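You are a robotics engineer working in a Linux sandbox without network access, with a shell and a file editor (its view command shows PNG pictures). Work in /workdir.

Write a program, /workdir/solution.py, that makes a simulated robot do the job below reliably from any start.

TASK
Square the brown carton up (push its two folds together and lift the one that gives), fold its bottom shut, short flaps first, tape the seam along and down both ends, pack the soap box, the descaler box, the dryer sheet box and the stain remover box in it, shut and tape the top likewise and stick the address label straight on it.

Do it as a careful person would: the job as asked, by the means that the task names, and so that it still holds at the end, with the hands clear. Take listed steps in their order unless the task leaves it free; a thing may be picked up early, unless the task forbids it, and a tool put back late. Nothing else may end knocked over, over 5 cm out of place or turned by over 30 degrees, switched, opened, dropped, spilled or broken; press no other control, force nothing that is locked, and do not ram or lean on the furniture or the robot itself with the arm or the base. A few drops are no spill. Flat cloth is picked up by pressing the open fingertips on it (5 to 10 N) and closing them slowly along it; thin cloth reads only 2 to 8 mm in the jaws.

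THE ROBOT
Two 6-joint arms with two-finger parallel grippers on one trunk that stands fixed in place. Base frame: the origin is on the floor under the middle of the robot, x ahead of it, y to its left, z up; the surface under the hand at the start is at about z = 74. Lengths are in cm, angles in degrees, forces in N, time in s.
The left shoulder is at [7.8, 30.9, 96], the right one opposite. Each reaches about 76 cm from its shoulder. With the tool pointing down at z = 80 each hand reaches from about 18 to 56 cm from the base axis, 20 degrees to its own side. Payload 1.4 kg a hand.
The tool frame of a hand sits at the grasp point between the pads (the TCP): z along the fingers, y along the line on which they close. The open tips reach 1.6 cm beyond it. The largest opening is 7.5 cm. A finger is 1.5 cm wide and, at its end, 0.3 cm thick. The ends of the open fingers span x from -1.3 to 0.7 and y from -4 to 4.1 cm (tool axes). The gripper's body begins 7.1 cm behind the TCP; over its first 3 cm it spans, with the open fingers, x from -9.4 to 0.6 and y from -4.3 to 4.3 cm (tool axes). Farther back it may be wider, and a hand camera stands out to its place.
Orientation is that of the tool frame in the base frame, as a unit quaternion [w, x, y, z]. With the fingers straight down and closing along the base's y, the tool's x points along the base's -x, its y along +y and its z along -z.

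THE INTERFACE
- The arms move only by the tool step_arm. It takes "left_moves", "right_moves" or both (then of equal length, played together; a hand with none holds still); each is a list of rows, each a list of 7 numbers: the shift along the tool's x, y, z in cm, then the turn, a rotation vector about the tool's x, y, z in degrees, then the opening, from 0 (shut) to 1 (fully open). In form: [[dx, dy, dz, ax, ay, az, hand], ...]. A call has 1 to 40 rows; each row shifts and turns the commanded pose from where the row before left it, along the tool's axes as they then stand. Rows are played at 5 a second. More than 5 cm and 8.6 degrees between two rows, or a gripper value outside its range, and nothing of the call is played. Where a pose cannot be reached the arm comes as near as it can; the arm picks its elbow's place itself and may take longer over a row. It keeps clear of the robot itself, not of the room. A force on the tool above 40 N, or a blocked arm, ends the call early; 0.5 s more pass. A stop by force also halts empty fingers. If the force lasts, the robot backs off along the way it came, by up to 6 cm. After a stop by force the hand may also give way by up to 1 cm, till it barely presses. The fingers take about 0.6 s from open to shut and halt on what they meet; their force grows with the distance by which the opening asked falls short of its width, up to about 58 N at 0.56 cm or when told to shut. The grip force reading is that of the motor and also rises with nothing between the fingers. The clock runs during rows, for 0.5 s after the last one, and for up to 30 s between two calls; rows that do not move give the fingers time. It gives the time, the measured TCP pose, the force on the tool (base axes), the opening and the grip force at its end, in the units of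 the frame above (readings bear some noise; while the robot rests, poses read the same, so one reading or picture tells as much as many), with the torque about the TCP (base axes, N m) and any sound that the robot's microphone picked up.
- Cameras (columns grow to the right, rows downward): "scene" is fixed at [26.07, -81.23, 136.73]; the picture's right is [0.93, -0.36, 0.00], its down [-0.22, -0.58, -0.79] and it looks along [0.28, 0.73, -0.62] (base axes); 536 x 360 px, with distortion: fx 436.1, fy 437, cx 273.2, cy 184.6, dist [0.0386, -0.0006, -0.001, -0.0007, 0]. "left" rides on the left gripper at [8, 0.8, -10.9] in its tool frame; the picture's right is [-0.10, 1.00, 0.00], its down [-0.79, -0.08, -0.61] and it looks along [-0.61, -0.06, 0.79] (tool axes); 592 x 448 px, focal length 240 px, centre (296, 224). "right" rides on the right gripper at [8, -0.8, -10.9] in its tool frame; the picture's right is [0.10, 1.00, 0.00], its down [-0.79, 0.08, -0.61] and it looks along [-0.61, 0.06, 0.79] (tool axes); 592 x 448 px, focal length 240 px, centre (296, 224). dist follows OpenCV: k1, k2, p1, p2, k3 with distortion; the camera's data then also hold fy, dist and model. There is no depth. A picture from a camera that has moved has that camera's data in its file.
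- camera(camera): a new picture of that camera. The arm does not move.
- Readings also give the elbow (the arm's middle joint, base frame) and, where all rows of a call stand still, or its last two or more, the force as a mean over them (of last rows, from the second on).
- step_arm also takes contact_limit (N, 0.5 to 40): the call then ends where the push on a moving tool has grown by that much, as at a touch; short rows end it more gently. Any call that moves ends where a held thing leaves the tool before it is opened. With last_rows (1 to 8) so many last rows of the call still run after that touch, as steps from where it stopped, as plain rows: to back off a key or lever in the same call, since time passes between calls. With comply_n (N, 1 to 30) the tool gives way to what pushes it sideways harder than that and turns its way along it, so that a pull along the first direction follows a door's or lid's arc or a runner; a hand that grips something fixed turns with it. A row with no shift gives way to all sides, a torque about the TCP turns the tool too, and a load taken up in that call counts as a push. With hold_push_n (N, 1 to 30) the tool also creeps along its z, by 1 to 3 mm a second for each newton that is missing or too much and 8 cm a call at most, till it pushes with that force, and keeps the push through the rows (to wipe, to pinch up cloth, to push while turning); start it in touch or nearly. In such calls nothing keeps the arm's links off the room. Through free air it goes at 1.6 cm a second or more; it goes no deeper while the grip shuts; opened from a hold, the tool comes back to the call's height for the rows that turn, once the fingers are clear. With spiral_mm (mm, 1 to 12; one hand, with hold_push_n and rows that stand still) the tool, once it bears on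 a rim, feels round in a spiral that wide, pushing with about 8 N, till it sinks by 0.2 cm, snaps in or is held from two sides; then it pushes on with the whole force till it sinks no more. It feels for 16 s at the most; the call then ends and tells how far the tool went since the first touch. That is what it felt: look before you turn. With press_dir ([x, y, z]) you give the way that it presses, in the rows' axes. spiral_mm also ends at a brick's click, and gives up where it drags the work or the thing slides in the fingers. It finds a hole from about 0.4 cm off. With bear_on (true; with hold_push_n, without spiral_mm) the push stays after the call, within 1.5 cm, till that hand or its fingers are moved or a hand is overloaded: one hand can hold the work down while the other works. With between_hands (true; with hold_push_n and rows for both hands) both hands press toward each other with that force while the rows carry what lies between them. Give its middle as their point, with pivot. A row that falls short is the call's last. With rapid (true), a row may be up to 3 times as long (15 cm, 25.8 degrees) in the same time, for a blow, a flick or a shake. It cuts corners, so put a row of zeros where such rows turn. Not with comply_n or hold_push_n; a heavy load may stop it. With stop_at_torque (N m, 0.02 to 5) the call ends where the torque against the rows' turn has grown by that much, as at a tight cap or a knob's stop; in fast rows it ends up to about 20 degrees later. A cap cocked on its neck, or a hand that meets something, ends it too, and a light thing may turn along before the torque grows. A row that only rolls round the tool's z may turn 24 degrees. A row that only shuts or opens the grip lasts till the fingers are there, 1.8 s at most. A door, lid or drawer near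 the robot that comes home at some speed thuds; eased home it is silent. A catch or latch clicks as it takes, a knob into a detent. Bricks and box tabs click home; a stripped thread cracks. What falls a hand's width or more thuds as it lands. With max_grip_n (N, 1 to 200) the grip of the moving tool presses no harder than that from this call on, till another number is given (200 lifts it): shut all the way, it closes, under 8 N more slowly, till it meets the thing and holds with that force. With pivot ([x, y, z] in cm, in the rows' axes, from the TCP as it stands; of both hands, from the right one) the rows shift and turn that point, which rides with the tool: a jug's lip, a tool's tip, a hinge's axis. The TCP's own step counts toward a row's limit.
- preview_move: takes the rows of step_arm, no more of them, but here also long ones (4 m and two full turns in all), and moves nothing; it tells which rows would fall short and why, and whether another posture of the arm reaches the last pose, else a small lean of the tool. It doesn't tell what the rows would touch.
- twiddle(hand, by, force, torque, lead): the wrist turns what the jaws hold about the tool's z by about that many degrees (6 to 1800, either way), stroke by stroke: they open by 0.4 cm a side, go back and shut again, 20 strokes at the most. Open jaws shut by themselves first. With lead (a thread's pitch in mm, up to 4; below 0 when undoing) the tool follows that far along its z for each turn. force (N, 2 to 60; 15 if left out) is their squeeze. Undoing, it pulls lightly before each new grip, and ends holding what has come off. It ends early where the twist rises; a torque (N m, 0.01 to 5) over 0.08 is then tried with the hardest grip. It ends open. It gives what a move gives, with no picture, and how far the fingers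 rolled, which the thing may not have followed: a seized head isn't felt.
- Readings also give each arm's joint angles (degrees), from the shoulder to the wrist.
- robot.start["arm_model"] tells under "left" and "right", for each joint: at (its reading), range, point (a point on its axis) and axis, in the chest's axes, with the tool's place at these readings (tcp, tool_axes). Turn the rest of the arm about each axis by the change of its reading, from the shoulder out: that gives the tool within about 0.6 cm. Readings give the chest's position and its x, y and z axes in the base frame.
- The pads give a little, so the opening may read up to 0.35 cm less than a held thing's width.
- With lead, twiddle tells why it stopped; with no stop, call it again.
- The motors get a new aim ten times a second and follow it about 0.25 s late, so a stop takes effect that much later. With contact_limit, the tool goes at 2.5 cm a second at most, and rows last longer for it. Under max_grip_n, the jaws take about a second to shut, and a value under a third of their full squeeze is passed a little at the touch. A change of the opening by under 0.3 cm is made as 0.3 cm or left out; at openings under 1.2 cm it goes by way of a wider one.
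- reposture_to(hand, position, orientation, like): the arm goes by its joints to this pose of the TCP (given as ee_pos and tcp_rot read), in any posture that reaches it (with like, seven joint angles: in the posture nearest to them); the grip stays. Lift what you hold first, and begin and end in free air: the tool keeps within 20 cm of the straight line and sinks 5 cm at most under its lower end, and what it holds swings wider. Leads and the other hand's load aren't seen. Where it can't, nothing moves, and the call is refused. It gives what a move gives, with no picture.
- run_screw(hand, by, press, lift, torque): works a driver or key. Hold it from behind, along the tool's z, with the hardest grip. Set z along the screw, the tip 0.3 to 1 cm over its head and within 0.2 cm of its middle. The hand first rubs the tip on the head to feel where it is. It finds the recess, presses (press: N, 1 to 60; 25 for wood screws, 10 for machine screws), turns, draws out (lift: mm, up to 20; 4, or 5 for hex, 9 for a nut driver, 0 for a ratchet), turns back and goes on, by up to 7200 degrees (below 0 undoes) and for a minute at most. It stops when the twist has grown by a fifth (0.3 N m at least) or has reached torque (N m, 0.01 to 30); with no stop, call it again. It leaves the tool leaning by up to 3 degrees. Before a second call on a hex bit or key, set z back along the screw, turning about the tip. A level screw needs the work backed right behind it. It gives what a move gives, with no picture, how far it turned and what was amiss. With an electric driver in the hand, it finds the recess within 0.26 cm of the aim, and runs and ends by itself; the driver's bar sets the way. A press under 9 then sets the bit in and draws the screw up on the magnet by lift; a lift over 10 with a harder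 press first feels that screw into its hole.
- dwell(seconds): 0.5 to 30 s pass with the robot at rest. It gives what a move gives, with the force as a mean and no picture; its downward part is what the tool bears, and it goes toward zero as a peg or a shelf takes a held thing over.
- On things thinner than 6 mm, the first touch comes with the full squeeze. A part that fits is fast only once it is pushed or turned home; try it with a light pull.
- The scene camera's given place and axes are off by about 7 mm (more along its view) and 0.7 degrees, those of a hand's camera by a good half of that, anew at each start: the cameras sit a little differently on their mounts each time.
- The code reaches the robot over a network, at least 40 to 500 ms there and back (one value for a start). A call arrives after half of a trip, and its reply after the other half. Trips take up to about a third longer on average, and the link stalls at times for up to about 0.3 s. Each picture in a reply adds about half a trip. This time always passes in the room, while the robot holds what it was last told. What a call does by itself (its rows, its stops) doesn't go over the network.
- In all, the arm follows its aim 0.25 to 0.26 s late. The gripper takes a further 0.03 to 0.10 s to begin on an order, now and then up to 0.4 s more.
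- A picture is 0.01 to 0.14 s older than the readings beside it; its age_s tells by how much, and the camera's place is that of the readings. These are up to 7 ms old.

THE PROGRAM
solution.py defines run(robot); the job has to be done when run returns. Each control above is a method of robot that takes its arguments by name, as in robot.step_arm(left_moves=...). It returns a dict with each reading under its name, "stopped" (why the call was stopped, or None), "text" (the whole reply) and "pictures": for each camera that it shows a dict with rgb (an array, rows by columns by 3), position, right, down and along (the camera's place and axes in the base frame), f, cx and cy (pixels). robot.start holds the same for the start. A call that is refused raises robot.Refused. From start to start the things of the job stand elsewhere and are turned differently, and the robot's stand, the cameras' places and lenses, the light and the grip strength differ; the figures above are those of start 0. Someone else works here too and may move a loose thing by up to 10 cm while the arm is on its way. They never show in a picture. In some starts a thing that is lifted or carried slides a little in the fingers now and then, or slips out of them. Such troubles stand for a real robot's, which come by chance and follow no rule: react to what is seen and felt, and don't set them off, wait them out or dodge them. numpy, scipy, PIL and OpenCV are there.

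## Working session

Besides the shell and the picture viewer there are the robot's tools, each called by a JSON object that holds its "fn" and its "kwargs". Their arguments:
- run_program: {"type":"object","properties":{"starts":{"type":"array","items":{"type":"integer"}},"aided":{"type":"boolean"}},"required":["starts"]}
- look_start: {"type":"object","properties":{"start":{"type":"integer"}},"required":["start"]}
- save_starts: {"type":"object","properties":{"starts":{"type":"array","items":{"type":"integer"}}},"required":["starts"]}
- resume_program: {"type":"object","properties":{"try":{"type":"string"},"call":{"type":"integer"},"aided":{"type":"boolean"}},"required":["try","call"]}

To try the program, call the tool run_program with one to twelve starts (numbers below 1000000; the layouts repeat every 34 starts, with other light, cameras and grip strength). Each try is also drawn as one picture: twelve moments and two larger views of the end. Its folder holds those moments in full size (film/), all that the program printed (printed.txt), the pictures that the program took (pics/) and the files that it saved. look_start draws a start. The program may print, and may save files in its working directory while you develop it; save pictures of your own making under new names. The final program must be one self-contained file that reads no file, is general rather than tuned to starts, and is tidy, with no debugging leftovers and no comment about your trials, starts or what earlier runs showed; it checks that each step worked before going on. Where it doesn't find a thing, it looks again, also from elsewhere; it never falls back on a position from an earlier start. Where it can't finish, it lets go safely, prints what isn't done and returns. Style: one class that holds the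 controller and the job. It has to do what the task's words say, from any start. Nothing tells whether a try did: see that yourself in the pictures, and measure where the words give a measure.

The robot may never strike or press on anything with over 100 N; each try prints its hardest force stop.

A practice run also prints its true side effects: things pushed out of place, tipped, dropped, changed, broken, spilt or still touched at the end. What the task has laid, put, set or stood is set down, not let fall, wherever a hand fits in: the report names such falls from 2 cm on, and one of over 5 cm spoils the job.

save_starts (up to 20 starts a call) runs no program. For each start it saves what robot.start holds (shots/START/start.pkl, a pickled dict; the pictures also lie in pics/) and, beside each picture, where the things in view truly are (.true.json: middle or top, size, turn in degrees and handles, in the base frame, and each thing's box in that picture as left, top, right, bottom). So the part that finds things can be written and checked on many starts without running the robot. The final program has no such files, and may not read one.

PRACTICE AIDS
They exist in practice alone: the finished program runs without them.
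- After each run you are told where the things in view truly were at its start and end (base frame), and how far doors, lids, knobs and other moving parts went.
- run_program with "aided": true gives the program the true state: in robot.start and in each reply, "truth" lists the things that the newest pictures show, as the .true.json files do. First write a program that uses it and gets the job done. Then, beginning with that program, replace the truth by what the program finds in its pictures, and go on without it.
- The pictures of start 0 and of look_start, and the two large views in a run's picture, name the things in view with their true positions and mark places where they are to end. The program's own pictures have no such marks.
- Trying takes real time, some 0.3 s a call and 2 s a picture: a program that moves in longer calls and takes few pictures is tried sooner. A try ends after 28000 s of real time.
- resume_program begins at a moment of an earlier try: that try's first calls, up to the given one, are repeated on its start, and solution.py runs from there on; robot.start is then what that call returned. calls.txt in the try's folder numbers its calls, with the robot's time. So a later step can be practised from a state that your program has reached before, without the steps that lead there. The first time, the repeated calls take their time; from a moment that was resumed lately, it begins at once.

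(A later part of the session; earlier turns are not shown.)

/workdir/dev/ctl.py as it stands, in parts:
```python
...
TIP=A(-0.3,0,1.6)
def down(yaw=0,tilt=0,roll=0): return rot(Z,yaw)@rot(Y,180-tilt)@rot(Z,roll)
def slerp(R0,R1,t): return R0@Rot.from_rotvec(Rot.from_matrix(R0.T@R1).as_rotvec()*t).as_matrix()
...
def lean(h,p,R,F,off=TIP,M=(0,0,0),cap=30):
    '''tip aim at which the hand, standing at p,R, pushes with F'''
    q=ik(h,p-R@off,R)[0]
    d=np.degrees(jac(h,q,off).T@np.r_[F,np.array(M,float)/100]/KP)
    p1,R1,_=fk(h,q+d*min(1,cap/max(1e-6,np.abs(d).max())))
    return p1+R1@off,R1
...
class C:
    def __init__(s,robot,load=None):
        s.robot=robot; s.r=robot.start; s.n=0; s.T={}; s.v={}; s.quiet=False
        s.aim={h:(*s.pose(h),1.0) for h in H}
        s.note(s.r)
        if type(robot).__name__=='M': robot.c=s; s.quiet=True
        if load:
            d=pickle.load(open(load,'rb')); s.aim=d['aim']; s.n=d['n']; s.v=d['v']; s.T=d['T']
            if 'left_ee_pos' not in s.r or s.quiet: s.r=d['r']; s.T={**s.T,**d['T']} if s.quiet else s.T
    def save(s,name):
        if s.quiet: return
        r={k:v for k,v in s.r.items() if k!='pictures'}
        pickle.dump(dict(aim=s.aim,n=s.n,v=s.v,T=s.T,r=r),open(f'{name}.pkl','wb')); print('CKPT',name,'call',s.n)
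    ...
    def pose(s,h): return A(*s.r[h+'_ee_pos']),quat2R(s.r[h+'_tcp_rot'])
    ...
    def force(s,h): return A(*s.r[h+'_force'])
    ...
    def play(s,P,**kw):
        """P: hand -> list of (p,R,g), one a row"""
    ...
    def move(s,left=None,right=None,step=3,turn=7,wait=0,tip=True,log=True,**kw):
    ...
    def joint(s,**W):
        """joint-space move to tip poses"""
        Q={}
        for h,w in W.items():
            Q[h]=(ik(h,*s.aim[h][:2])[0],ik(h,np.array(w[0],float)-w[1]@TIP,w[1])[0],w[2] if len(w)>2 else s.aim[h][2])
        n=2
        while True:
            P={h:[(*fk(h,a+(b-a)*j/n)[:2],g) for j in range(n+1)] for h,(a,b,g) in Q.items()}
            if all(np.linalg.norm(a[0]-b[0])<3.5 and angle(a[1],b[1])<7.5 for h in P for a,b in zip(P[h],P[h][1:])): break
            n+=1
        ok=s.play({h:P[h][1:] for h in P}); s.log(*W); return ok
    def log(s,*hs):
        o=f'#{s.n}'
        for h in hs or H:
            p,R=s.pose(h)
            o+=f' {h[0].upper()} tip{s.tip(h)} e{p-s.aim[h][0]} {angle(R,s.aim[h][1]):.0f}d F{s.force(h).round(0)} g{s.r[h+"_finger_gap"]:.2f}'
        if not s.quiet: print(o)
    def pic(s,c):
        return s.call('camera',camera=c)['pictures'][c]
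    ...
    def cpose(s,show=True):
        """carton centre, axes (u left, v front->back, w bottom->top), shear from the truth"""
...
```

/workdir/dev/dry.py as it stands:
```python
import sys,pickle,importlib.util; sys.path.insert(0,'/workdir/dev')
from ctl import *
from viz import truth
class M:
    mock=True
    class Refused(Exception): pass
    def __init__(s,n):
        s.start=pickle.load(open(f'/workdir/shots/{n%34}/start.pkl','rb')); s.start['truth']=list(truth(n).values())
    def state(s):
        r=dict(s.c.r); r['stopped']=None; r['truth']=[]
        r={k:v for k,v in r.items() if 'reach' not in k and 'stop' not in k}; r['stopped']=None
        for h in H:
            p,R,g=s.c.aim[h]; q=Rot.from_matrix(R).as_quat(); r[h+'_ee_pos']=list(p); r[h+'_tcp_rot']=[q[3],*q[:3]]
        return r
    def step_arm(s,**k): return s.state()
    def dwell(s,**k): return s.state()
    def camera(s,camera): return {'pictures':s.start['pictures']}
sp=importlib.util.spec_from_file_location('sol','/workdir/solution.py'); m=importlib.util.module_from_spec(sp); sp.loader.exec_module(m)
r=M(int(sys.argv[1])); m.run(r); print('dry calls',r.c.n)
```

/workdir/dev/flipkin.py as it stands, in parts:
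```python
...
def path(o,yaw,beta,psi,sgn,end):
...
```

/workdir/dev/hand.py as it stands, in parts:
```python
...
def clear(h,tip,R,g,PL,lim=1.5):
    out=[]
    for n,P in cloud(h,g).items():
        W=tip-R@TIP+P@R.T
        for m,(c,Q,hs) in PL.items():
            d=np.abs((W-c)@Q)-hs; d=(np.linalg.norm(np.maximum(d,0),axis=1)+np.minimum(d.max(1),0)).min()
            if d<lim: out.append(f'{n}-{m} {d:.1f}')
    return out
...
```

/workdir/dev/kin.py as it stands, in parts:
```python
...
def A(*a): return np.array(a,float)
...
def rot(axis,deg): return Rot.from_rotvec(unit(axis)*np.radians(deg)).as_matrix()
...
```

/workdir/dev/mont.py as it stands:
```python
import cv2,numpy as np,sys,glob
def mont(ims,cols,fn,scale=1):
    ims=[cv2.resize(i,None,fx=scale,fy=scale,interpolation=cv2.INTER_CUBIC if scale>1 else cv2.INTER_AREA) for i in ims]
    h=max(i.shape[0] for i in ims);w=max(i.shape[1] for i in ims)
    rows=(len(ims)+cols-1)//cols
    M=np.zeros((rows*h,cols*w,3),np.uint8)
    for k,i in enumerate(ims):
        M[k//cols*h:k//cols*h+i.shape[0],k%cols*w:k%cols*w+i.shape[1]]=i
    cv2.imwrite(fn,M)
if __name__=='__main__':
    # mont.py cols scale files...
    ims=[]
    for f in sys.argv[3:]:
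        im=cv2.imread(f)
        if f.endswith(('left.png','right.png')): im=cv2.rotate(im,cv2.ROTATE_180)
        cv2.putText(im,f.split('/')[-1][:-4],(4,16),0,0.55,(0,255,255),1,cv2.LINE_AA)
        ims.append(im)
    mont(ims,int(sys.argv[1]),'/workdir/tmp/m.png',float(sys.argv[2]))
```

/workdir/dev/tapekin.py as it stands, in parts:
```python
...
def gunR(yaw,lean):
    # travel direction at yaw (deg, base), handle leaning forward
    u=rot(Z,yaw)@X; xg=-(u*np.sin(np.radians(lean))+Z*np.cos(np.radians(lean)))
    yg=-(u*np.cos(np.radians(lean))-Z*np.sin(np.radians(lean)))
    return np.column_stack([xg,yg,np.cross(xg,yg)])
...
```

```bash
cd /workdir; cat > solution.py <<'E'
import sys; sys.path.insert(0,'/workdir/dev')
from ctl import *
from tapekin import gunR
GT=A(5.5,0,-2.0); Rg=down(0,20,180); ROL=Rg.T@(A(23.5,-3.3,0)-GT)+TIP; COM=Rg.T@(A(12,1,0)-GT)+TIP; W=4.5
def run(robot):
    c=C(robot,'/workdir/runs/045_start3/c.pkl')
    o=A(41,-16.9,91.9); G=rot(Z,91); U=G[:,0]
    P=lambda x,y,z:o+G@A(x,y,z)
    t=c.T['red tape gun']; F=rot(Z,t['yaw']); og=A(*t['handles'][0])
    c.joint(right=(og+F@A(-3,0,12),F@down(0,35),1),left=(P(13,0,9),G@down(180,55),1)); c.pic('right'); c.gun()
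    t=c.T['red tape gun']; F=rot(Z,t['yaw']); og=A(*t['handles'][0]); Rn=down(0,35)
    c.move(right=[(og+F@A(-1,0,4),F@Rn,1),(og+F@A(4,0,-2.0),F@Rn,1)],step=1.5); c.move(right=(None,None,0),wait=3)
    mid=og+F@A(9.4,1.75,0)
    def at(d): Q=F@rot(Z,d); return mid-Q@A(9.4,1.75,0),Q
    c.move(right=[lean('right',at(d)[0]+at(d)[1]@A(4,0,-1.8),at(d)[1]@Rn,Z*3,M=at(d)[1]@A(0,-20,0)) for d in(0,10,20,31)],turn=4,wait=1)
    og,F=at(31); c.move(right=(og+F@A(4,0,-2),F@Rn),wait=1); c.move(right=(None,None,1),wait=2)
    c.move(right=(og+F@A(0,0,8),F@Rn,1)); c.pic('right'); c.gun()
    if not c.quiet: t=c.T['red tape gun']; F=rot(Z,t['yaw']); og=A(*t['handles'][0])
    c.joint(right=(og+F@A(3,0,7),F@Rg,0.8))
    c.move(right=(og+F@GT,F@Rg,0.8),step=1.5,wait=1); c.move(right=(None,None,0),wait=3); c.pic('right'); c.gun(); c.save('a')
    def gun(p,R,F=A(0,0,0),w=1):
        Fw=Z*W*w; return lean('right',p,R,F+Fw,off=ROL,M=np.cross(R@(COM-ROL),Fw))
    def say():
        if c.quiet: return
        p,R=c.pose('right'); Q=G.T@R@Rg.T
        print('   roller',G.T@(p+R@ROL-o),'lean %.0f'%np.degrees(np.arctan2(-Q[0,0],-Q[2,0])),'axis',Q[:,2]*57,c.force('right').round(0),end=''); c.cpose()
        for n,t in c.T.items():
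            if 'tape' in n and 'gun' not in n: print(n,t)
    Q=lambda ln:gunR(91,ln)@Rg
    r0=og+F@A(23.5,-3.3,0)
    c.move(right=[gun(r0+Z*2,F@Rg),gun(r0+Z*14,F@Rg)],tip=ROL,step=2)
    c.move(right=[gun(A(47,-40,88),slerp(F@Rg,Q(10),0.5)),gun(P(-19,0,-4),Q(10))],tip=ROL,step=2,turn=5,wait=2); say(); c.pic('right'); c.gun(); c.pic('scene')
    RL=G@down(180,55)
    c.move(left=[(P(6,0,6),RL,1),(P(6,0,3),RL,1),(*lean('left',P(6,0,0.3),RL,-Z*14),0.45)],step=1,wait=2); c.cpose(); c.pic('left'); c.save('b')
    def go(*W,wait=1): c.move(right=[gun(P(u,0,z),Q(ln),U*f-Z*d) for u,z,ln,f,d in W],tip=ROL,step=0.7,wait=wait,log=False); say()
    go((-12.3,-4,10,0,0),(-12.1,-4,10,3,0),wait=3); c.pic('right')
    go((-12.1,-2,20,3,0)); go((-12.1,0,25,2,0)); go((-12.1,2.2,30,0,0)); c.pic('right'); go((-9.5,2.2,30,0,0)); go((-9.5,1.3,30,0,4))
    go((-5,1.3,30,1,6)); c.pic('scene'); c.pic('right'); c.save('c')
E
python dev/dry.py 3
```

```text
dry calls 139
```

{"fn": "resume_program", "kwargs": {"try": "045_start3", "call": 109, "aided": true}}

```text
start 3: the program ran to its end; ended at 268 s after 30 calls; force stops 0; side effects: parcel gun is still touched; parcel back top is still touched; picture: runs/046_start3/film.png
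truly, at the start (base frame, cm): brown carton middle [42.4, -1.5, 74.2], turned -90.0 degrees; soap box middle [29.6, 16.2, 75.6], turned 169.0 degrees; brown carton inside top [37.9, -1.5, 81.8], turned -90.0 degrees; descaler box middle [44.7, 35.2, 76.1], turned 68.0 degrees; dryer sheet box middle [46.5, 22.9, 75.8], turned 116.0 degrees; stain remover box middle [57.9, 13.4, 75.8], turned -13.0 degrees; address label middle [56.9, 25.5, 81.5], turned -90.0 degrees; brown carton back bottom flap middle [33.5, -16.5, 75.1], turned to 0.0 degrees (shut 90.0, open 0.0); brown carton front bottom flap middle [33.5, -1.5, 74.2], turned to 0.0 degrees (shut 90.0, open 0.0); brown carton left bottom flap middle [33.9, 1.5, 74.8], turned to 0.0 degrees (shut 90.0, open 0.0); brown carton right bottom flap middle [33.9, -19.5, 74.4], turned to -0.0 degrees (shut 90.0, open 0.0); brown carton back wall middle [42.4, -16.5, 75.1], turned to 178.0 degrees (shut 90.0, open 0.0); brown carton left wall middle [42.4, 1.5, 74.8], turned to 2.0 degrees (shut 90.0, open 0.0); brown carton right wall middle [42.4, -19.5, 74.4], turned to 2.0 degrees (shut 90.0, open 0.0); brown carton back top flap middle [51.3, -16.5, 75.1], turned to 0.0 degrees (shut 90.0, open 0.0); brown carton front top flap middle [51.3, -1.5, 74.2], turned to 0.0 degrees (shut 90.0, open 0.0)
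truly, at the end (base frame, cm): brown carton middle [27.1, -23.5, 84.9], turned -12.0 degrees; soap box middle [29.4, 17.0, 75.6], turned 176.0 degrees; brown carton inside top [35.7, -25.8, 85.4], turned -12.0 degrees; descaler box middle [44.7, 35.2, 76.1], turned 68.0 degrees; dryer sheet box middle [46.5, 22.9, 75.8], turned 116.0 degrees; stain remover box middle [58.2, 14.2, 75.8], turned -23.0 degrees; address label middle [56.9, 25.5, 81.5], turned -90.0 degrees; red tape gun middle [39.9, -22.5, 106.1], turned -99.0 degrees; brown carton back top flap middle [39.5, -11.0, 84.8], turned to 1.8 degrees (shut 90.0, open 0.0); brown carton left wall middle [34.1, -21.4, 95.6], turned to 87.6 degrees (shut 90.0, open 0.0); brown carton right top flap middle [32.8, -13.4, 74.2], turned to 1.3 degrees (shut 90.0, open 0.0); brown carton left top flap middle [31.9, -13.3, 94.9], turned to 8.0 degrees (shut 90.0, open 0.0); brown carton back wall middle [42.0, -19.5, 85.0], turned to 92.4 degrees (shut 90.0, open 0.0); brown carton front top flap middle [24.8, -15.0, 84.7], turned to 0.4 degrees (shut 90.0, open 0.0); brown carton left bottom flap middle [35.3, -26.1, 91.9], turned to 89.1 degrees (shut 90.0, open 0.0); brown carton right wall middle [35.1, -21.6, 74.3], turned to 87.6 degrees (shut 90.0, open 0.0)
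truly, parts that move: brown carton back bottom flap turns from 90 (shut) to 0 (open) degrees: 0 at the start, -0.5 to 65.5 on the way, 29.1 at the end; brown carton front bottom flap turns from 90 (shut) to 0 (open) degrees: 0 at the start, -2.6 to 90.3 on the way, 44.8 at the end; brown carton left bottom flap turns from 90 (shut) to 0 (open) degrees: 0 at the start, 0 to 111.1 on the way, 89.1 at the end; brown carton right bottom flap turns from 90 (shut) to 0 (open) degrees: -0 at the start, -0 to 122 on the way, 88.1 at the end; brown carton back wall turns from 90 (shut) to 0 (open) degrees: 178 at the start, 87.4 to 178 on the way, 92.4 at the end; brown carton left wall turns from 90 (shut) to 0 (open) degrees: 2 at the start, 2 to 92.6 on the way, 87.6 at the end; brown carton right wall turns from 90 (shut) to 0 (open) degrees: 2 at the start, 2 to 92.6 on the way, 87.6 at the end; brown carton back top flap turns from 90 (shut) to 0 (open) degrees: 0 at the start, -0.3 to 4.8 on the way, 1.8 at the end
 R tip[ 42.4 -43.8  75.2] e[ 0.  -0.1  0.3] 0d F[-1.  0.  2.] g7.50
#113 R tip[ 42.5 -43.7  75.1] e[0.2 0.  0.2] 0d F[-1.  1.  1.] g2.18
#114 R tip[ 44.8 -46.2  75.3] e[-0.8 -0.2 -0.9] 3d F[-0.  1. -3.] g2.18
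#115 R tip[ 44.8 -46.2  75.3] e[ 0.4 -0.3  0.4] 1d F[ 0.  1. -0.] g2.18
#116 R tip[ 44.6 -46.   75. ] e[ 0.2 -0.1  0.1] 1d F[-1.  0.  0.] g7.50
#117 R tip[ 41.5 -48.3  84.4] e[ 0.1  0.2 -0.5] 1d F[ 1. -0. -1.] g7.50
   gun 0 {'centre': [47.6, -41.2, 76.9], 'yaw': 40.0, 'tilt': 0, 'handles': [[41.5, -48.5, 76.9]], 'foot_top_z': [74.0, 79.8]}
#119 R tip[ 44.  -46.5  84.1] e[0.2 0.1 0.2] 1d F[-2.  2.  1.] g6.01
#120 R tip[ 46.  -45.   75.2] e[ 0.3 -0.   0.3] 0d F[ 1. -0.  0.] g6.01
#121 R tip[ 45.8 -45.   74.9] e[0.1 0.  0. ] 0d F[0. 0. 1.] g2.20
   gun 0 {'centre': [47.6, -41.2, 76.9], 'yaw': 39.0, 'tilt': 0, 'handles': [[41.4, -48.4, 76.9]], 'foot_top_z': [74.0, 79.8]}
CKPT a call 122
#123 R tip[ 45.9 -44.7  88.9] e[-1.1 -0.1 -2.2] 5d F[-0. -0. -5.] g2.18
#124 R tip[ 43.7 -36.2 106.5] e[-0.7  0.1 -3.7] 8d F[ 1. -0. -3.] g2.18
   roller [-19.1  -0.4  -3.7] lean 10 axis [ 0.2 57.  -0.2] [ 1. -0. -3.]  C[ 39.8 -23.6  84.8] y-136 uz90 w9 sh0 bB:35 fB:42 lB:86 rB:86
   gun 0 {'centre': [41.4, -38.5, 102.6], 'yaw': -91.0, 'tilt': 90, 'handles': [[41.4, -35.4, 111.6]], 'foot_top_z': [86.5, 118.7]}
#127 L tip[37.1 -5.6 83.5] e[0.1 0.1 0.3] 1d F[-0.  0.  1.] g3.39
  C[ 39.8 -23.8  84.9] y-156 uz90 w-9 sh0 bB:35 fB:42 lB:86 lt:8 rB:86
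CKPT b call 128
   roller [-14.   -0.7  -3.4] lean 13 axis [ 1.6 57.  -1.1] [ 0. -5. -4.]  C[ 39.7 -22.   84.8] y-147 uz88 w-2 sh-1 bB:35 bt:3 fB:70 lB:89 lt:8 rB:88
   roller [-10.2  -1.2  -1.6] lean 17 axis [-1.7 57.  -1.6] [ 1. -2. -4.]  C[ 36.9 -22.1  84.9] y-153 uz88 w2 sh-2 bB:29 fB:45 lB:90 lt:8 rB:88
   roller [-10.4  -0.9   0.1] lean 22 axis [-1.3 57.  -1.3] [-1. -2. -6.]  C[ 36.8 -22.1  84.8] y-154 uz88 w1 sh-2 bB:29 fB:45 lB:88 lt:8 rB:88
   roller [-11.9  -0.4   2.2] lean 30 axis [-0.  57.  -0.4] [ 0. -0. -3.]  C[ 36.7 -22.1  84.9] y-156 uz88 w-1 sh-2 bB:29 fB:45 lB:88 lt:8 rB:88
   roller [-10.5   0.    2.4] lean 31 axis [ 0.9 57.  -0.1] [-0. -2. -5.]  C[ 36.1 -22.1  84.9] y-163 uz88 w-5 sh-2 bB:29 fB:45 lB:88 lt:8 rB:88
   roller [-10.6   1.4   0.1] lean 32 axis [ 0.5 56.9  3.3] [ 0. -2. -2.]  C[ 35.3 -22.   84.9] y-162 uz88 w-0 sh-2 bB:29 fB:45 lB:88 lt:8 rB:88
   roller [-9.8  2.7  0.1] lean 38 axis [ 3.7 56.6  5.1] [ 1. -7. -3.]  C[ 34.6 -21.5  85. ] y167 uz87 w-28 sh-2 bB:29 fB:45 lB:89 lt:8 rB:88
CKPT c call 139
```

```bash
cd /workdir; head -16 runs/046_start3/printed.txt; python dev/mont.py 4 0.85 runs/046_start3/pics/*.png
```

```text
#110 R tip[ 35.4 -44.8  88.8] e[ 0.   0.1 -0.1] 0d F[ 1. -0.  0.] g7.50 L tip[ 40.9  -3.5 100.8] e[ 0.1  0.4 -0.1] 0d F[-3.  1. -2.] g7.50
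   gun 0 {'centre': [47.3, -41.1, 76.9], 'yaw': 10.0, 'tilt': 0, 'handles': [[38.4, -44.4, 76.9]], 'foot_top_z': [74.0, 79.8]}
#112 R tip[ 42.4 -43.8  75.2] e[ 0.  -0.1  0.3] 0d F[-1.  0.  2.] g7.50
#113 R tip[ 42.5 -43.7  75.1] e[0.2 0.  0.2] 0d F[-1.  1.  1.] g2.18
#114 R tip[ 44.8 -46.2  75.3] e[-0.8 -0.2 -0.9] 3d F[-0.  1. -3.] g2.18
#115 R tip[ 44.8 -46.2  75.3] e[ 0.4 -0.3  0.4] 1d F[ 0.  1. -0.] g2.18
#116 R tip[ 44.6 -46.   75. ] e[ 0.2 -0.1  0.1] 1d F[-1.  0.  0.] g7.50
#117 R tip[ 41.5 -48.3  84.4] e[ 0.1  0.2 -0.5] 1d F[ 1. -0. -1.] g7.50
   gun 0 {'centre': [47.6, -41.2, 76.9], 'yaw': 40.0, 'tilt': 0, 'handles': [[41.5, -48.5, 76.9]], 'foot_top_z': [74.0, 79.8]}
#119 R tip[ 44.  -46.5  84.1] e[0.2 0.1 0.2] 1d F[-2.  2.  1.] g6.01
#120 R tip[ 46.  -45.   75.2] e[ 0.3 -0.   0.3] 0d F[ 1. -0.  0.] g6.01
#121 R tip[ 45.8 -45.   74.9] e[0.1 0.  0. ] 0d F[0. 0. 1.] g2.20
   gun 0 {'centre': [47.6, -41.2, 76.9], 'yaw': 39.0, 'tilt': 0, 'handles': [[41.4, -48.4, 76.9]], 'foot_top_z': [74.0, 79.8]}
CKPT a call 122
#123 R tip[ 45.9 -44.7  88.9] e[-1.1 -0.1 -2.2] 5d F[-0. -0. -5.] g2.18
#124 R tip[ 43.7 -36.2 106.5] e[-0.7  0.1 -3.7] 8d F[ 1. -0. -3.] g2.18
```

View /workdir/tmp/m.png

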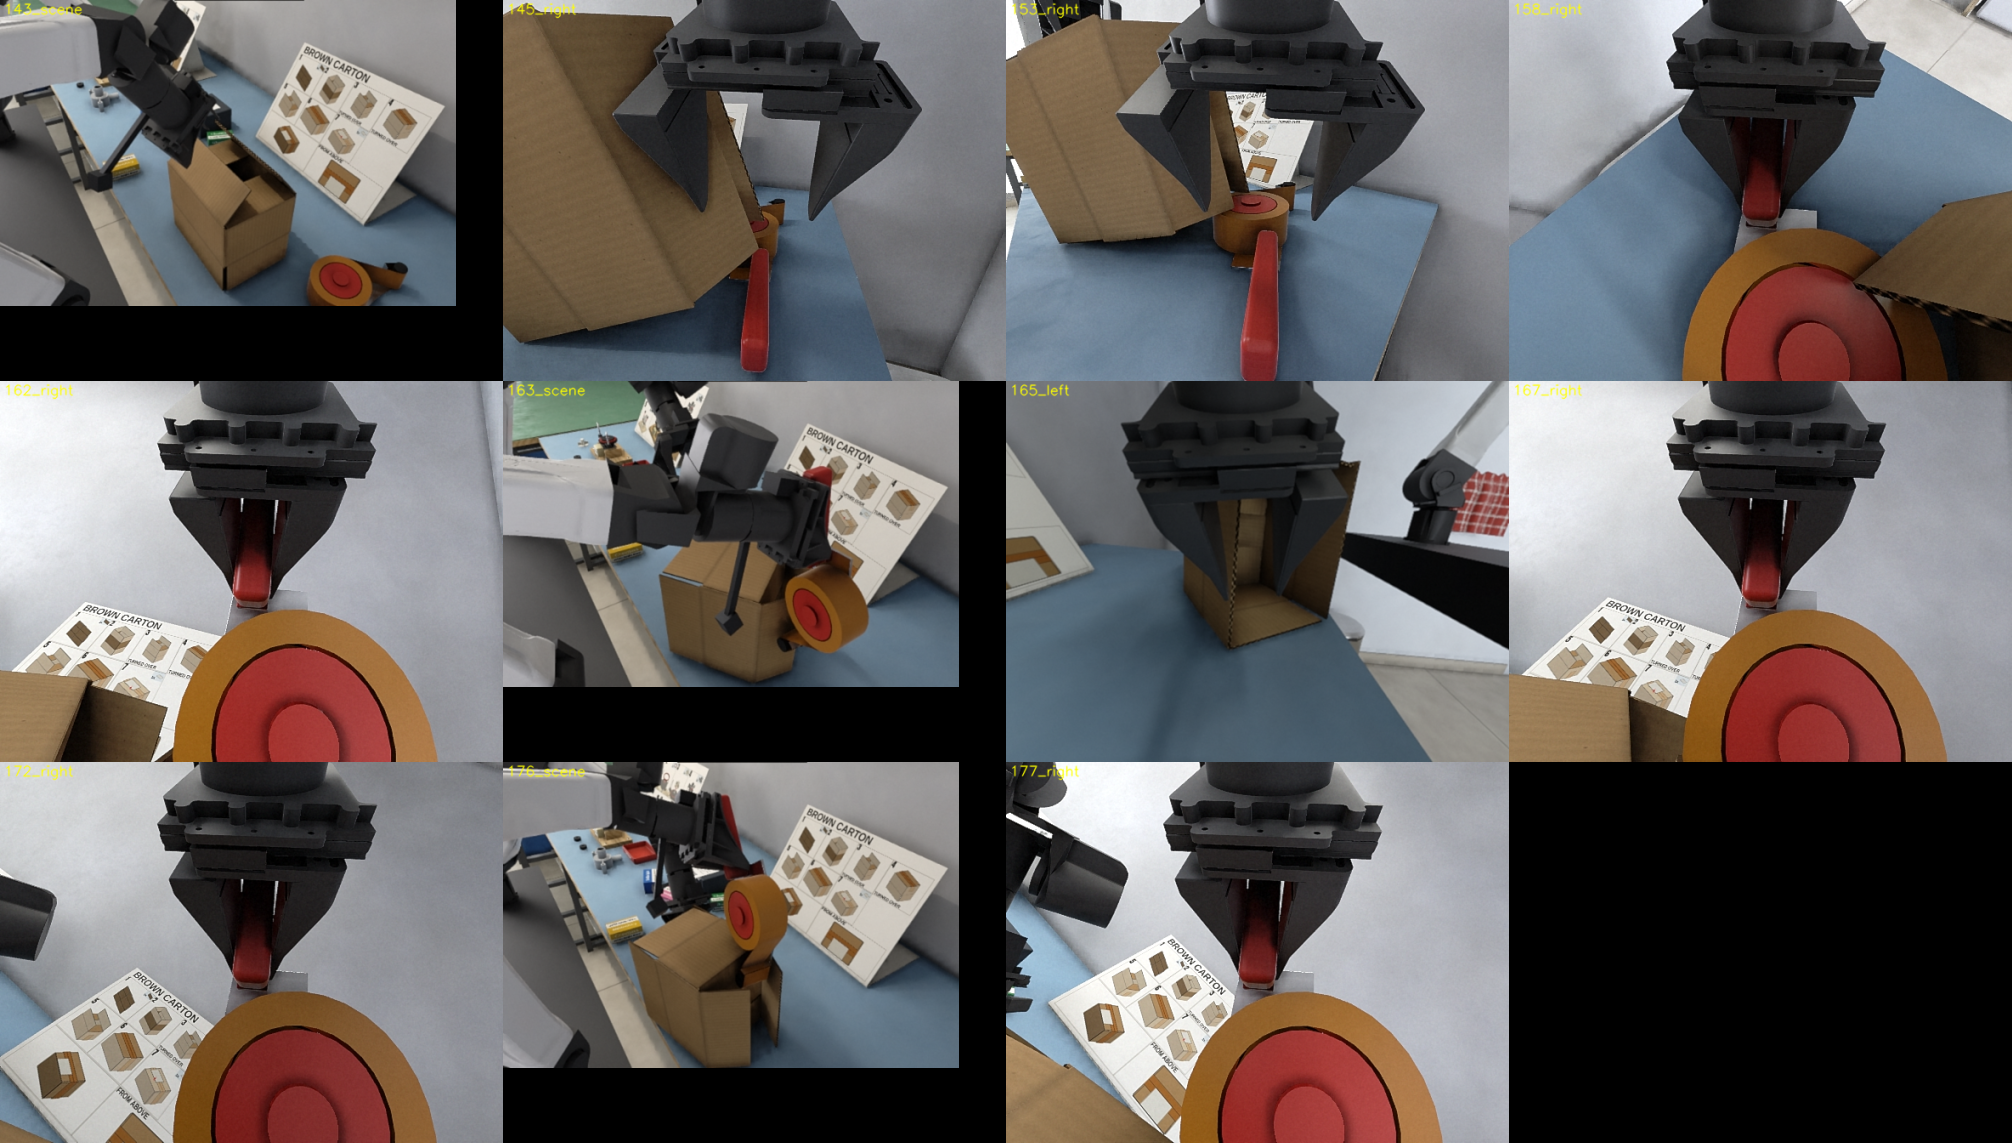

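```bash
cd /workdir
python - <<'E'
s=open('dev/ctl.py').read()
s=s.replace("        ok=s.play({h:P[h][1:] for h in P}); s.log(*W); return ok","""        import hand
        for h in P:
            o={x.split()[0] for p,R,g in P[h] for x in hand.clear(h,p+R@TIP,R,g,s.world,1.0)}
            if o: print('  !!',s.n+1,h,o)
        ok=s.play({h:P[h][1:] for h in P}); s.log(*W); return ok""").replace("s.quiet=False\n","s.quiet=False; s.world={}\n",1)
open('dev/ctl.py','w').write(s)
s=open('solution.py').read()
s=s.replace("    t=c.T['red tape gun']; F=rot(Z,t['yaw']); og=A(*t['handles'][0])\n    c.joint(right=(og+F@A(-3,0,12),F@down(0,35),1),left=(P(13,0,9),G@down(180,55),1))","""    t=c.T['red tape gun']; F=rot(Z,t['yaw']); og=A(*t['handles'][0]); c.world={'carton':(P(0,0,-6),G,A(11,8,12))}
    c.move(left=(P(18,-6,8),None),right=(P(-12,12,12),None))
    c.joint(right=(P(-24,8,10),F@down(10,40),1),left=(P(16,0,9),G@down(180,55),1))
    c.joint(right=(og+F@A(-3,0,12),F@down(0,35),1))""")
s=s.replace("c.pic('right'); c.gun(); c.save('a')","c.save('a')").replace("say(); c.pic('right'); c.gun(); c.pic('scene')","say(); c.pic('scene')")
s=s.replace("wait=3); c.pic('right')","wait=3); c.pic('scene')").replace("0,0)); c.pic('right'); go","0,0)); c.pic('scene'); c.pic('left'); go").replace("c.pic('right'); c.save('c')","c.pic('left'); c.save('c')")
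open('solution.py','w').write(s)
E
python dev/dry.py 3
```

```text
dry calls 140
```

{"fn": "resume_program", "kwargs": {"try": "045_start3", "call": 109, "aided": true}}

```text
start 3: the program ran to its end; ended at 271 s after 31 calls; force stops 0; side effects: parcel back bottom is still touched; parcel front bottom is still touched; parcel gun is still touched; picture: runs/047_start3/film.png
truly, at the start (base frame, cm): brown carton middle [42.4, -1.5, 74.2], turned -90.0 degrees; soap box middle [29.6, 16.2, 75.6], turned 169.0 degrees; brown carton inside top [37.9, -1.5, 81.8], turned -90.0 degrees; descaler box middle [44.7, 35.2, 76.1], turned 68.0 degrees; dryer sheet box middle [46.5, 22.9, 75.8], turned 116.0 degrees; stain remover box middle [57.9, 13.4, 75.8], turned -13.0 degrees; address label middle [56.9, 25.5, 81.5], turned -90.0 degrees; brown carton back bottom flap middle [33.5, -16.5, 75.1], turned to 0.0 degrees (shut 90.0, open 0.0); brown carton front bottom flap middle [33.5, -1.5, 74.2], turned to 0.0 degrees (shut 90.0, open 0.0); brown carton left bottom flap middle [33.9, 1.5, 74.8], turned to 0.0 degrees (shut 90.0, open 0.0); brown carton right bottom flap middle [33.9, -19.5, 74.4], turned to -0.0 degrees (shut 90.0, open 0.0); brown carton back wall middle [42.4, -16.5, 75.1], turned to 178.0 degrees (shut 90.0, open 0.0); brown carton left wall middle [42.4, 1.5, 74.8], turned to 2.0 degrees (shut 90.0, open 0.0); brown carton right wall middle [42.4, -19.5, 74.4], turned to 2.0 degrees (shut 90.0, open 0.0); brown carton back top flap middle [51.3, -16.5, 75.1], turned to 0.0 degrees (shut 90.0, open 0.0); brown carton front top flap middle [51.3, -1.5, 74.2], turned to 0.0 degrees (shut 90.0, open 0.0)
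truly, at the end (base frame, cm): brown carton middle [32.9, -17.6, 86.6], turned -89.0 degrees; soap box middle [29.4, 17.0, 75.6], turned 176.0 degrees; brown carton inside top [40.6, -17.5, 91.1], turned -89.0 degrees; descaler box middle [44.7, 35.2, 76.1], turned 68.0 degrees; dryer sheet box middle [46.5, 22.9, 75.8], turned 116.0 degrees; stain remover box middle [58.2, 14.2, 75.8], turned -23.0 degrees; brown carton left bottom flap middle [40.6, -10.6, 91.3], turned to 90.0 degrees (shut 90.0, open 0.0); red tape gun middle [41.4, -19.0, 108.2], turned -86.0 degrees; brown carton left wall middle [40.5, -6.8, 86.6], turned to 90.2 degrees (shut 90.0, open 0.0); brown carton back bottom flap middle [44.5, -17.4, 91.9], turned to 87.5 degrees (shut 90.0, open 0.0); brown carton front bottom flap middle [36.8, -17.6, 91.7], turned to 90.3 degrees (shut 90.0, open 0.0); brown carton back wall middle [48.3, -17.3, 86.6], turned to 89.8 degrees (shut 90.0, open 0.0); brown carton right bottom flap middle [40.7, -24.3, 91.3], turned to 90.0 degrees (shut 90.0, open 0.0); brown carton front top flap middle [33.1, -17.6, 77.8], turned to 3.2 degrees (shut 90.0, open 0.0); brown carton right wall middle [40.8, -28.2, 86.6], turned to 90.2 degrees (shut 90.0, open 0.0); brown carton right top flap middle [40.8, -28.2, 78.2], turned to -0.0 degrees (shut 90.0, open 0.0)
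truly, parts that move: brown carton back bottom flap turns from 90 (shut) to 0 (open) degrees: 0 at the start, 0 to 87.5 on the way, 87.5 at the end; brown carton front bottom flap turns from 90 (shut) to 0 (open) degrees: 0 at the start, 0 to 90.3 on the way, 90.3 at the end; brown carton left bottom flap turns from 90 (shut) to 0 (open) degrees: 0 at the start, 0 to 90 on the way, 90 at the end; brown carton right bottom flap turns from 90 (shut) to 0 (open) degrees: -0 at the start, -0 to 90 on the way, 90 at the end; brown carton back wall turns from 90 (shut) to 0 (open) degrees: 178 at the start, 89.7 to 178 on the way, 89.8 at the end; brown carton left wall turns from 90 (shut) to 0 (open) degrees: 2 at the start, 2 to 90.3 on the way, 90.2 at the end; brown carton right wall turns from 90 (shut) to 0 (open) degrees: 2 at the start, 2 to 90.3 on the way, 90.2 at the end; brown carton back top flap turns from 90 (shut) to 0 (open) degrees: 0 at the start, 0 to 1.5 on the way, 0.5 at the end
 tip[ 35.7 -44.8  89. ] e[0.2 0.1 0.1] 1d F[ 0. -0.  2.] g7.50
   gun 0 {'centre': [47.3, -41.1, 76.9], 'yaw': 10.0, 'tilt': 0, 'handles': [[38.4, -44.4, 76.9]], 'foot_top_z': [74.0, 79.8]}
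#114 R tip[ 42.3 -43.5  74.9] e[0.  0.2 0. ] 0d F[-3.  0.  1.] g7.50
#115 R tip[ 42.6 -43.7  75. ] e[ 0.2 -0.   0.1] 1d F[-2. -0. -1.] g2.18
#116 R tip[ 44.5 -45.9  75.1] e[-1.1 -0.  -1.1] 3d F[-2.  1. -2.] g2.18
#117 R tip[ 44.5 -46.   75. ] e[ 0.1 -0.1  0.1] 1d F[-0.  1. -2.] g2.18
#118 R tip[ 44.5 -46.   75. ] e[ 0.1 -0.   0.1] 1d F[-0.  1.  0.] g7.50
#119 R tip[ 41.4 -48.4  84.2] e[ 0.   0.1 -0.7] 1d F[-0.  1. -1.] g7.50
   gun 0 {'centre': [47.3, -41.0, 76.9], 'yaw': 40.0, 'tilt': 0, 'handles': [[41.2, -48.3, 76.9]], 'foot_top_z': [74.0, 79.8]}
#121 R tip[ 43.5 -46.3  84. ] e[-0.   0.1  0.1] 0d F[-1.  2. -0.] g6.01
#122 R tip[ 45.6 -44.8  75.3] e[ 0.2 -0.   0.4] 1d F[-0. -1.  0.] g6.01
#123 R tip[ 45.5 -44.8  75.1] e[ 0.1 -0.   0.2] 0d F[-0.  0.  2.] g2.20
CKPT a call 123
#124 R tip[ 45.6 -44.5  88.6] e[-1.1 -0.1 -2.4] 5d F[ 0. -0. -5.] g2.18
#125 R tip[ 43.7 -36.  106.5] e[-0.6  0.2 -3.7] 8d F[ 0. -0. -4.] g2.18
   roller [-19.   -0.5  -3.7] lean 10 axis [ 0.4 57.  -0.2] [ 0. -0. -4.]  C[ 41.  -16.9  86.6] y91 uz-0 w-90 sh0 bB:36 fB:44 lB:86 rB:87
#127 L tip[ 41.6 -10.8  92.9] e[ 4.3 -4.8  9.3] 21d F[-1.  1. 14.] g3.42
  C[ 40.6 -17.5  86.6] y91 uz0 w-90 sh0 bB:87 fB:90 ft:3 lB:90 rB:90
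CKPT b call 128
   {'heard': 'rip'}
   roller [-12.5  -0.2  -3.8] lean 11 axis [ 0.5 57.  -0.1] [ 0. -2. -5.]  C[ 40.6 -17.5  86.6] y91 uz-0 w-90 sh0 bB:87 fB:90 ft:3 lB:90 rB:90
   roller [-12.3  -0.   -2.1] lean 20 axis [ 0.2 57.   0.1] [-1. -4. -5.]  C[ 40.6 -17.4  86.7] y91 uz-0 w-90 sh0 bB:87 fB:90 ft:3 lB:90 rB:90
   roller [-12.4  -0.1   0.2] lean 25 axis [ 0.4 57.  -0.2] [-1. -4. -4.]  C[ 40.6 -17.5  86.6] y91 uz-0 w-90 sh0 bB:87 fB:90 ft:3 lB:90 rB:90
   {'heard': 'rip'}
   roller [-12.   -0.3   2.2] lean 30 axis [-0.3 57.  -0.3] [ 0. -1. -4.]  C[ 40.6 -17.5  86.6] y91 uz-0 w-90 sh0 bB:87 fB:90 ft:3 lB:90 rB:90
   roller [-9.4 -0.1  2.3] lean 30 axis [-0.1 57.  -0.2] [ 0. -0. -4.]  C[ 40.6 -17.5  86.6] y91 uz0 w-90 sh0 bB:87 fB:90 ft:3 lB:90 rB:90
   {'heard': 'rip'}
   roller [-9.2 -0.4  1.7] lean 29 axis [ 0.1 57.  -0.6] [1. 0. 2.]  C[ 40.6 -17.5  86.6] y91 uz0 w-90 sh0 bB:88 fB:90 ft:3 lB:90 rB:90
   {'heard': 'rip'}
   roller [-4.4 -0.5  1.5] lean 29 axis [-0.2 57.  -0.9] [-1. -0.  2.]  C[ 40.6 -17.5  86.6] y91 uz0 w-90 sh0 bB:88 fB:90 ft:3 lB:90 rB:90
CKPT c call 140
```

```bash
cd /workdir; python dev/mont.py 4 0.85 $(ls runs/047_start3/pics/*.png | tail -8)
```

```text
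(no output)
```

View /workdir/tmp/m.png

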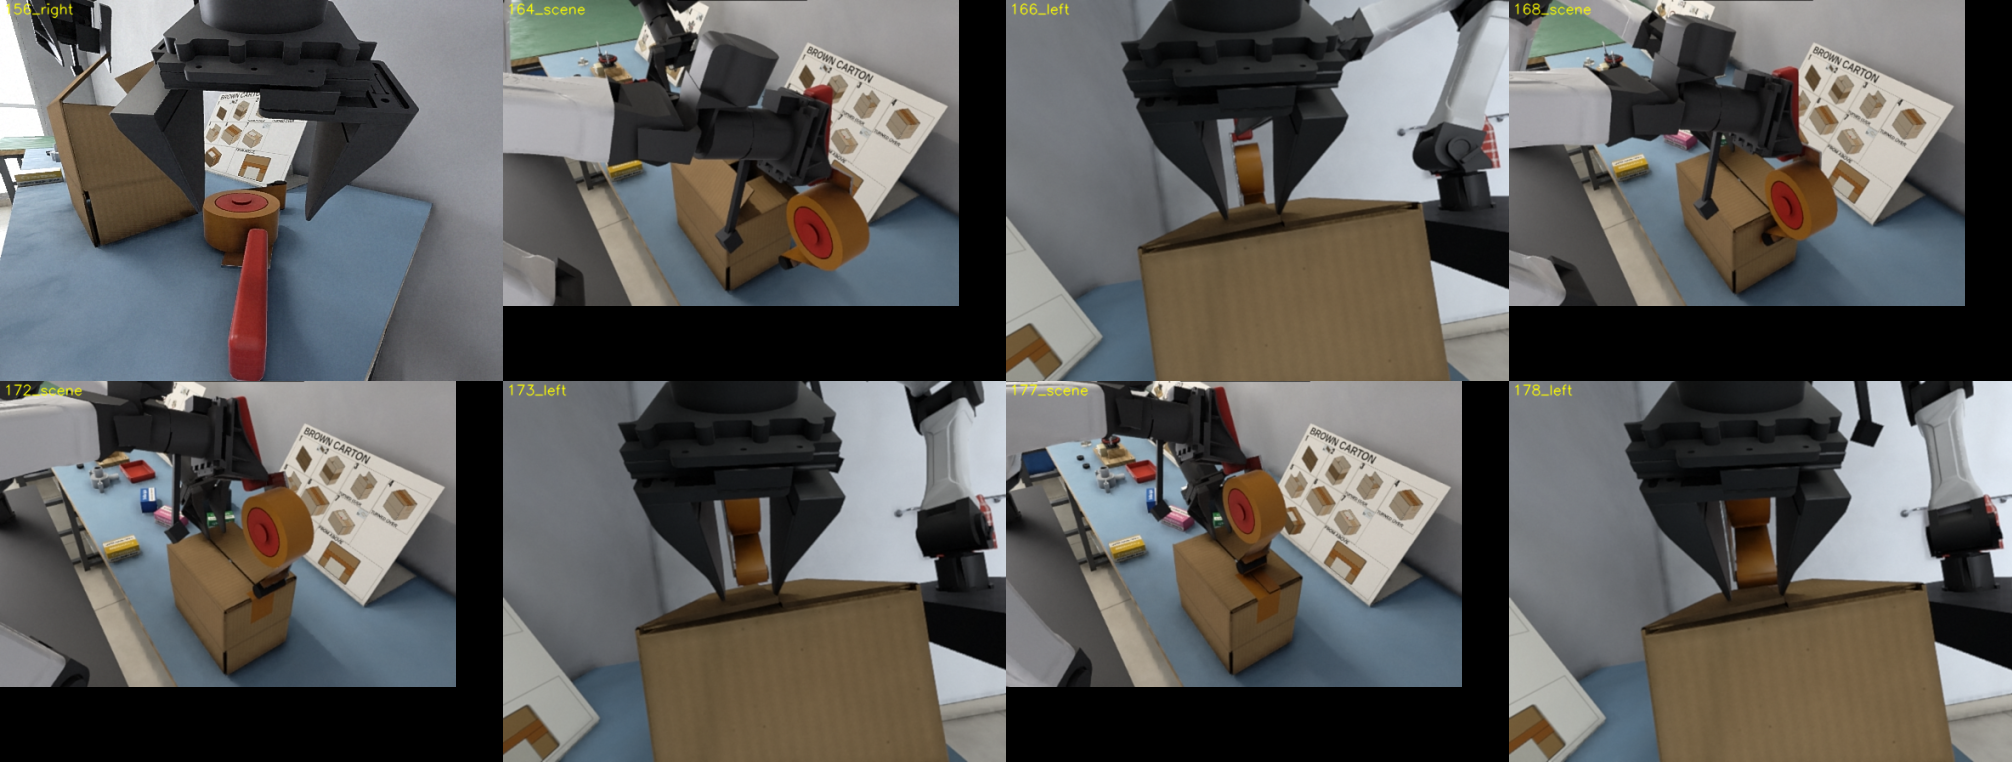

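```bash
cd /workdir
cp solution.py dev/exp_tape1.py
cat > solution.py <<'E'
import sys; sys.path.insert(0,'/workdir/dev')
from ctl import *
from tapekin import gunR
GT=A(5.5,0,-2.0); Rg=down(0,20,180); ROL=Rg.T@(A(23.5,-3.3,0)-GT)+TIP; COM=Rg.T@(A(12,1,0)-GT)+TIP; W=4.5
def run(robot):
    c=C(robot,'/workdir/runs/047_start3/c.pkl')
    o=A(41,-17.5,91.9); G=rot(Z,91); U=G[:,0]
    P=lambda x,y,z:o+G@A(x,y,z)
    def gun(p,R,F=A(0,0,0),w=1):
        Fw=Z*W*w; return lean('right',p,R,F+Fw,off=ROL,M=np.cross(R@(COM-ROL),Fw))
    def say():
        if c.quiet: return
        p,R=c.pose('right'); Q=G.T@R@Rg.T
        print(c.n,'roller',G.T@(p+R@ROL-o),'lean %.0f'%np.degrees(np.arctan2(-Q[0,0],-Q[2,0])),'g%.2f'%c.r['right_finger_gap'],c.force('right').round(0),end=''); c.cpose()
        for n,t in c.T.items():
            if 'tape' in n and 'gun' not in n: print(n,t)
    Q=lambda ln:gunR(91,ln)@Rg
    RL=G@down(180,55)
    c.move(left=[(P(6,0,1.5),RL),(P(10,0,4),RL),(P(22,-2,6),RL)],step=2); say()
    c.joint(left=(A(50,22,90),down(-35,50),1)); c.pic('left')
    def go(*W,wait=1): c.move(right=[gun(P(u,0,z),Q(ln),U*f-Z*d) for u,z,ln,f,d in W],tip=ROL,step=0.7,wait=wait,log=False); say()
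    go((2,1.3,42,1,6)); go((9,1.3,50,1,6)); c.pic('scene'); c.save('a')
    go((11,1.3,50,1,4)); go((12.1,0.5,50,0,2)); go((12.1,-2,50,0,1)); go((12.1,-5,50,0,1)); c.pic('scene'); c.pic('left'); c.save('b')
    for ln in (40,30,20,10): go((12.1,-6,ln,0,1))
    c.pic('scene'); c.pic('left'); c.save('c')
E
python dev/dry.py 3
```

```text
   {'heard': 'rip'}
   {'heard': 'rip'}
   {'heard': 'rip'}
   {'heard': 'rip'}
   {'heard': 'rip'}
   {'heard': 'rip'}
   {'heard': 'rip'}
   {'heard': 'rip'}
   {'heard': 'rip'}
   {'heard': 'rip'}
   {'heard': 'rip'}
   {'heard': 'rip'}
dry calls 158
```

{"fn": "resume_program", "kwargs": {"try": "047_start3", "call": 140, "aided": true}}

```text
start 3: the program ran to its end; ended at 295 s after 18 calls; force stops 0; side effects: parcel gun is still touched; picture: runs/048_start3/film.png
truly, at the start (base frame, cm): brown carton middle [42.4, -1.5, 74.2], turned -90.0 degrees; soap box middle [29.6, 16.2, 75.6], turned 169.0 degrees; brown carton inside top [37.9, -1.5, 81.8], turned -90.0 degrees; descaler box middle [44.7, 35.2, 76.1], turned 68.0 degrees; dryer sheet box middle [46.5, 22.9, 75.8], turned 116.0 degrees; stain remover box middle [57.9, 13.4, 75.8], turned -13.0 degrees; address label middle [56.9, 25.5, 81.5], turned -90.0 degrees; brown carton back bottom flap middle [33.5, -16.5, 75.1], turned to 0.0 degrees (shut 90.0, open 0.0); brown carton front bottom flap middle [33.5, -1.5, 74.2], turned to 0.0 degrees (shut 90.0, open 0.0); brown carton left bottom flap middle [33.9, 1.5, 74.8], turned to 0.0 degrees (shut 90.0, open 0.0); brown carton right bottom flap middle [33.9, -19.5, 74.4], turned to -0.0 degrees (shut 90.0, open 0.0); brown carton back wall middle [42.4, -16.5, 75.1], turned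 to 178.0 degrees (shut 90.0, open 0.0); brown carton left wall middle [42.4, 1.5, 74.8], turned to 2.0 degrees (shut 90.0, open 0.0); brown carton right wall middle [42.4, -19.5, 74.4], turned to 2.0 degrees (shut 90.0, open 0.0); brown carton back top flap middle [51.3, -16.5, 75.1], turned to 0.0 degrees (shut 90.0, open 0.0); brown carton front top flap middle [51.3, -1.5, 74.2], turned to 0.0 degrees (shut 90.0, open 0.0)
truly, at the end (base frame, cm): brown carton middle [33.2, -22.1, 86.6], turned -89.0 degrees; soap box middle [29.4, 17.0, 75.6], turned 176.0 degrees; brown carton inside top [40.8, -22.0, 91.1], turned -89.0 degrees; descaler box middle [44.7, 35.2, 76.1], turned 68.0 degrees; dryer sheet box middle [46.5, 22.9, 75.8], turned 116.0 degrees; stain remover box middle [58.2, 14.2, 75.8], turned -23.0 degrees; address label middle [56.9, 25.5, 81.5], turned -90.0 degrees; red tape gun middle [41.0, -7.3, 100.4], turned -85.0 degrees; label feeder middle [59.5, 25.5, 77.7], turned -90.0 degrees; brown carton left wall middle [40.6, -11.2, 86.6], turned to 90.2 degrees (shut 90.0, open 0.0); brown carton back bottom flap middle [44.7, -21.8, 91.9], turned to 87.5 degrees (shut 90.0, open 0.0); brown carton front bottom flap middle [37.0, -22.0, 91.7], turned to 90.3 degrees (shut 90.0, open 0.0); brown carton back wall middle [48.5, -21.7, 86.6], turned to 89.8 degrees (shut 90.0, open 0.0); brown carton left top flap middle [40.6, -11.3, 78.2], turned to 1.3 degrees (shut 90.0, open 0.0); brown carton right bottom flap middle [41.0, -28.8, 91.3], turned to 90.0 degrees (shut 90.0, open 0.0); brown carton back top flap middle [48.5, -21.7, 77.8], turned to 0.9 degrees (shut 90.0, open 0.0)
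truly, parts that move: brown carton back bottom flap turns from 90 (shut) to 0 (open) degrees: 0 at the start, 0 to 87.5 on the way, 87.5 at the end; brown carton front bottom flap turns from 90 (shut) to 0 (open) degrees: 0 at the start, 0 to 90.3 on the way, 90.3 at the end; brown carton left bottom flap turns from 90 (shut) to 0 (open) degrees: 0 at the start, 0 to 90 on the way, 90 at the end; brown carton right bottom flap turns from 90 (shut) to 0 (open) degrees: -0 at the start, -0 to 90 on the way, 90 at the end; brown carton back wall turns from 90 (shut) to 0 (open) degrees: 178 at the start, 89.7 to 178 on the way, 89.8 at the end; brown carton left wall turns from 90 (shut) to 0 (open) degrees: 2 at the start, 2 to 90.3 on the way, 90.2 at the end; brown carton right wall turns from 90 (shut) to 0 (open) degrees: 2 at the start, 2 to 90.3 on the way, 90.2 at the end; brown carton back top flap turns from 90 (shut) to 0 (open) degrees: 0 at the start, 0 to 1.5 on the way, 0.9 at the end
#141 L tip[42.7  4.8 97.3] e[ 0.1  0.3 -0.6] 1d F[ 1. -1.  1.] g3.42
141 roller [-3.7 -0.6  1.6] lean 29 g2.18 [-0. -1.  2.]  C[ 40.6 -17.5  86.6] y91 uz0 w-90 sh0 bB:88 fB:90 ft:3 lB:90 rB:90
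#142 L tip[50.1 22.2 89.7] e[ 0.1  0.3 -0.3] 1d F[ 1. -0.  1.] g7.48
   {'heard': 'rip, rip'}
144 roller [ 2.7 -0.5  1.5] lean 40 g2.18 [-0. -1.  3.]  C[ 40.7 -17.5  86.6] y91 uz0 w-90 sh0 bB:88 fB:90 lB:90 rB:90
   {'heard': 'rip, rip'}
145 roller [ 9.2 -0.3  1.5] lean 49 g2.18 [-1. -2.  1.]  C[ 40.7 -17.5  86.6] y91 uz0 w-90 sh0 bB:88 fB:90 lB:90 rB:90
CKPT a call 146
147 roller [13.7 -0.3 -1.4] lean 45 g2.18 [-1. -6. -5.]  C[ 40.7 -17.5  86.6] y91 uz0 w-90 sh1 bB:88 fB:90 lB:90 rB:90
148 roller [13.  -0.3 -0.8] lean 48 g2.18 [ 0.  3. -3.]  C[ 40.7 -17.5  86.6] y91 uz0 w-90 sh1 bB:88 fB:90 lB:90 rB:90
149 roller [12.5 -0.1 -2.7] lean 49 g2.18 [ 1.  1. -4.]  C[ 40.7 -17.5  86.6] y91 uz0 w-90 sh1 bB:88 fB:90 lB:90 rB:90
150 roller [12.8 -0.1 -5.1] lean 49 g2.18 [-0. -0. -4.]  C[ 40.7 -17.5  86.6] y91 uz0 w-90 sh1 bB:88 fB:90 lB:90 rB:90
CKPT b call 152
153 roller [12.6 -0.  -6.4] lean 40 g2.18 [ 2.  5. -3.]  C[ 40.7 -17.5  86.6] y91 uz0 w-90 sh0 bB:88 fB:90 rB:90
154 roller [12.7 -0.1 -6.3] lean 30 g2.18 [ 0.  1. -3.]  C[ 40.7 -18.1  86.6] y91 uz0 w-90 sh0 bB:88 fB:90 rB:90
155 roller [12.9 -0.  -6.3] lean 20 g2.18 [ 2.  2. -2.]  C[ 40.8 -19.7  86.6] y91 uz0 w-90 sh0 bB:88 fB:90 rB:90
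156 roller [12.8 -0.2 -5.9] lean 9 g2.18 [ 1.  3. -3.]  C[ 40.9 -21.9  86.6] y91 uz0 w-90 sh0 bB:88 fB:90 rB:90
CKPT c call 158
```

```bash
cd /workdir; python dev/mont.py 3 1.1 $(ls runs/048_start3/pics/*.png | tail -6)
```

```text
(no output)
```

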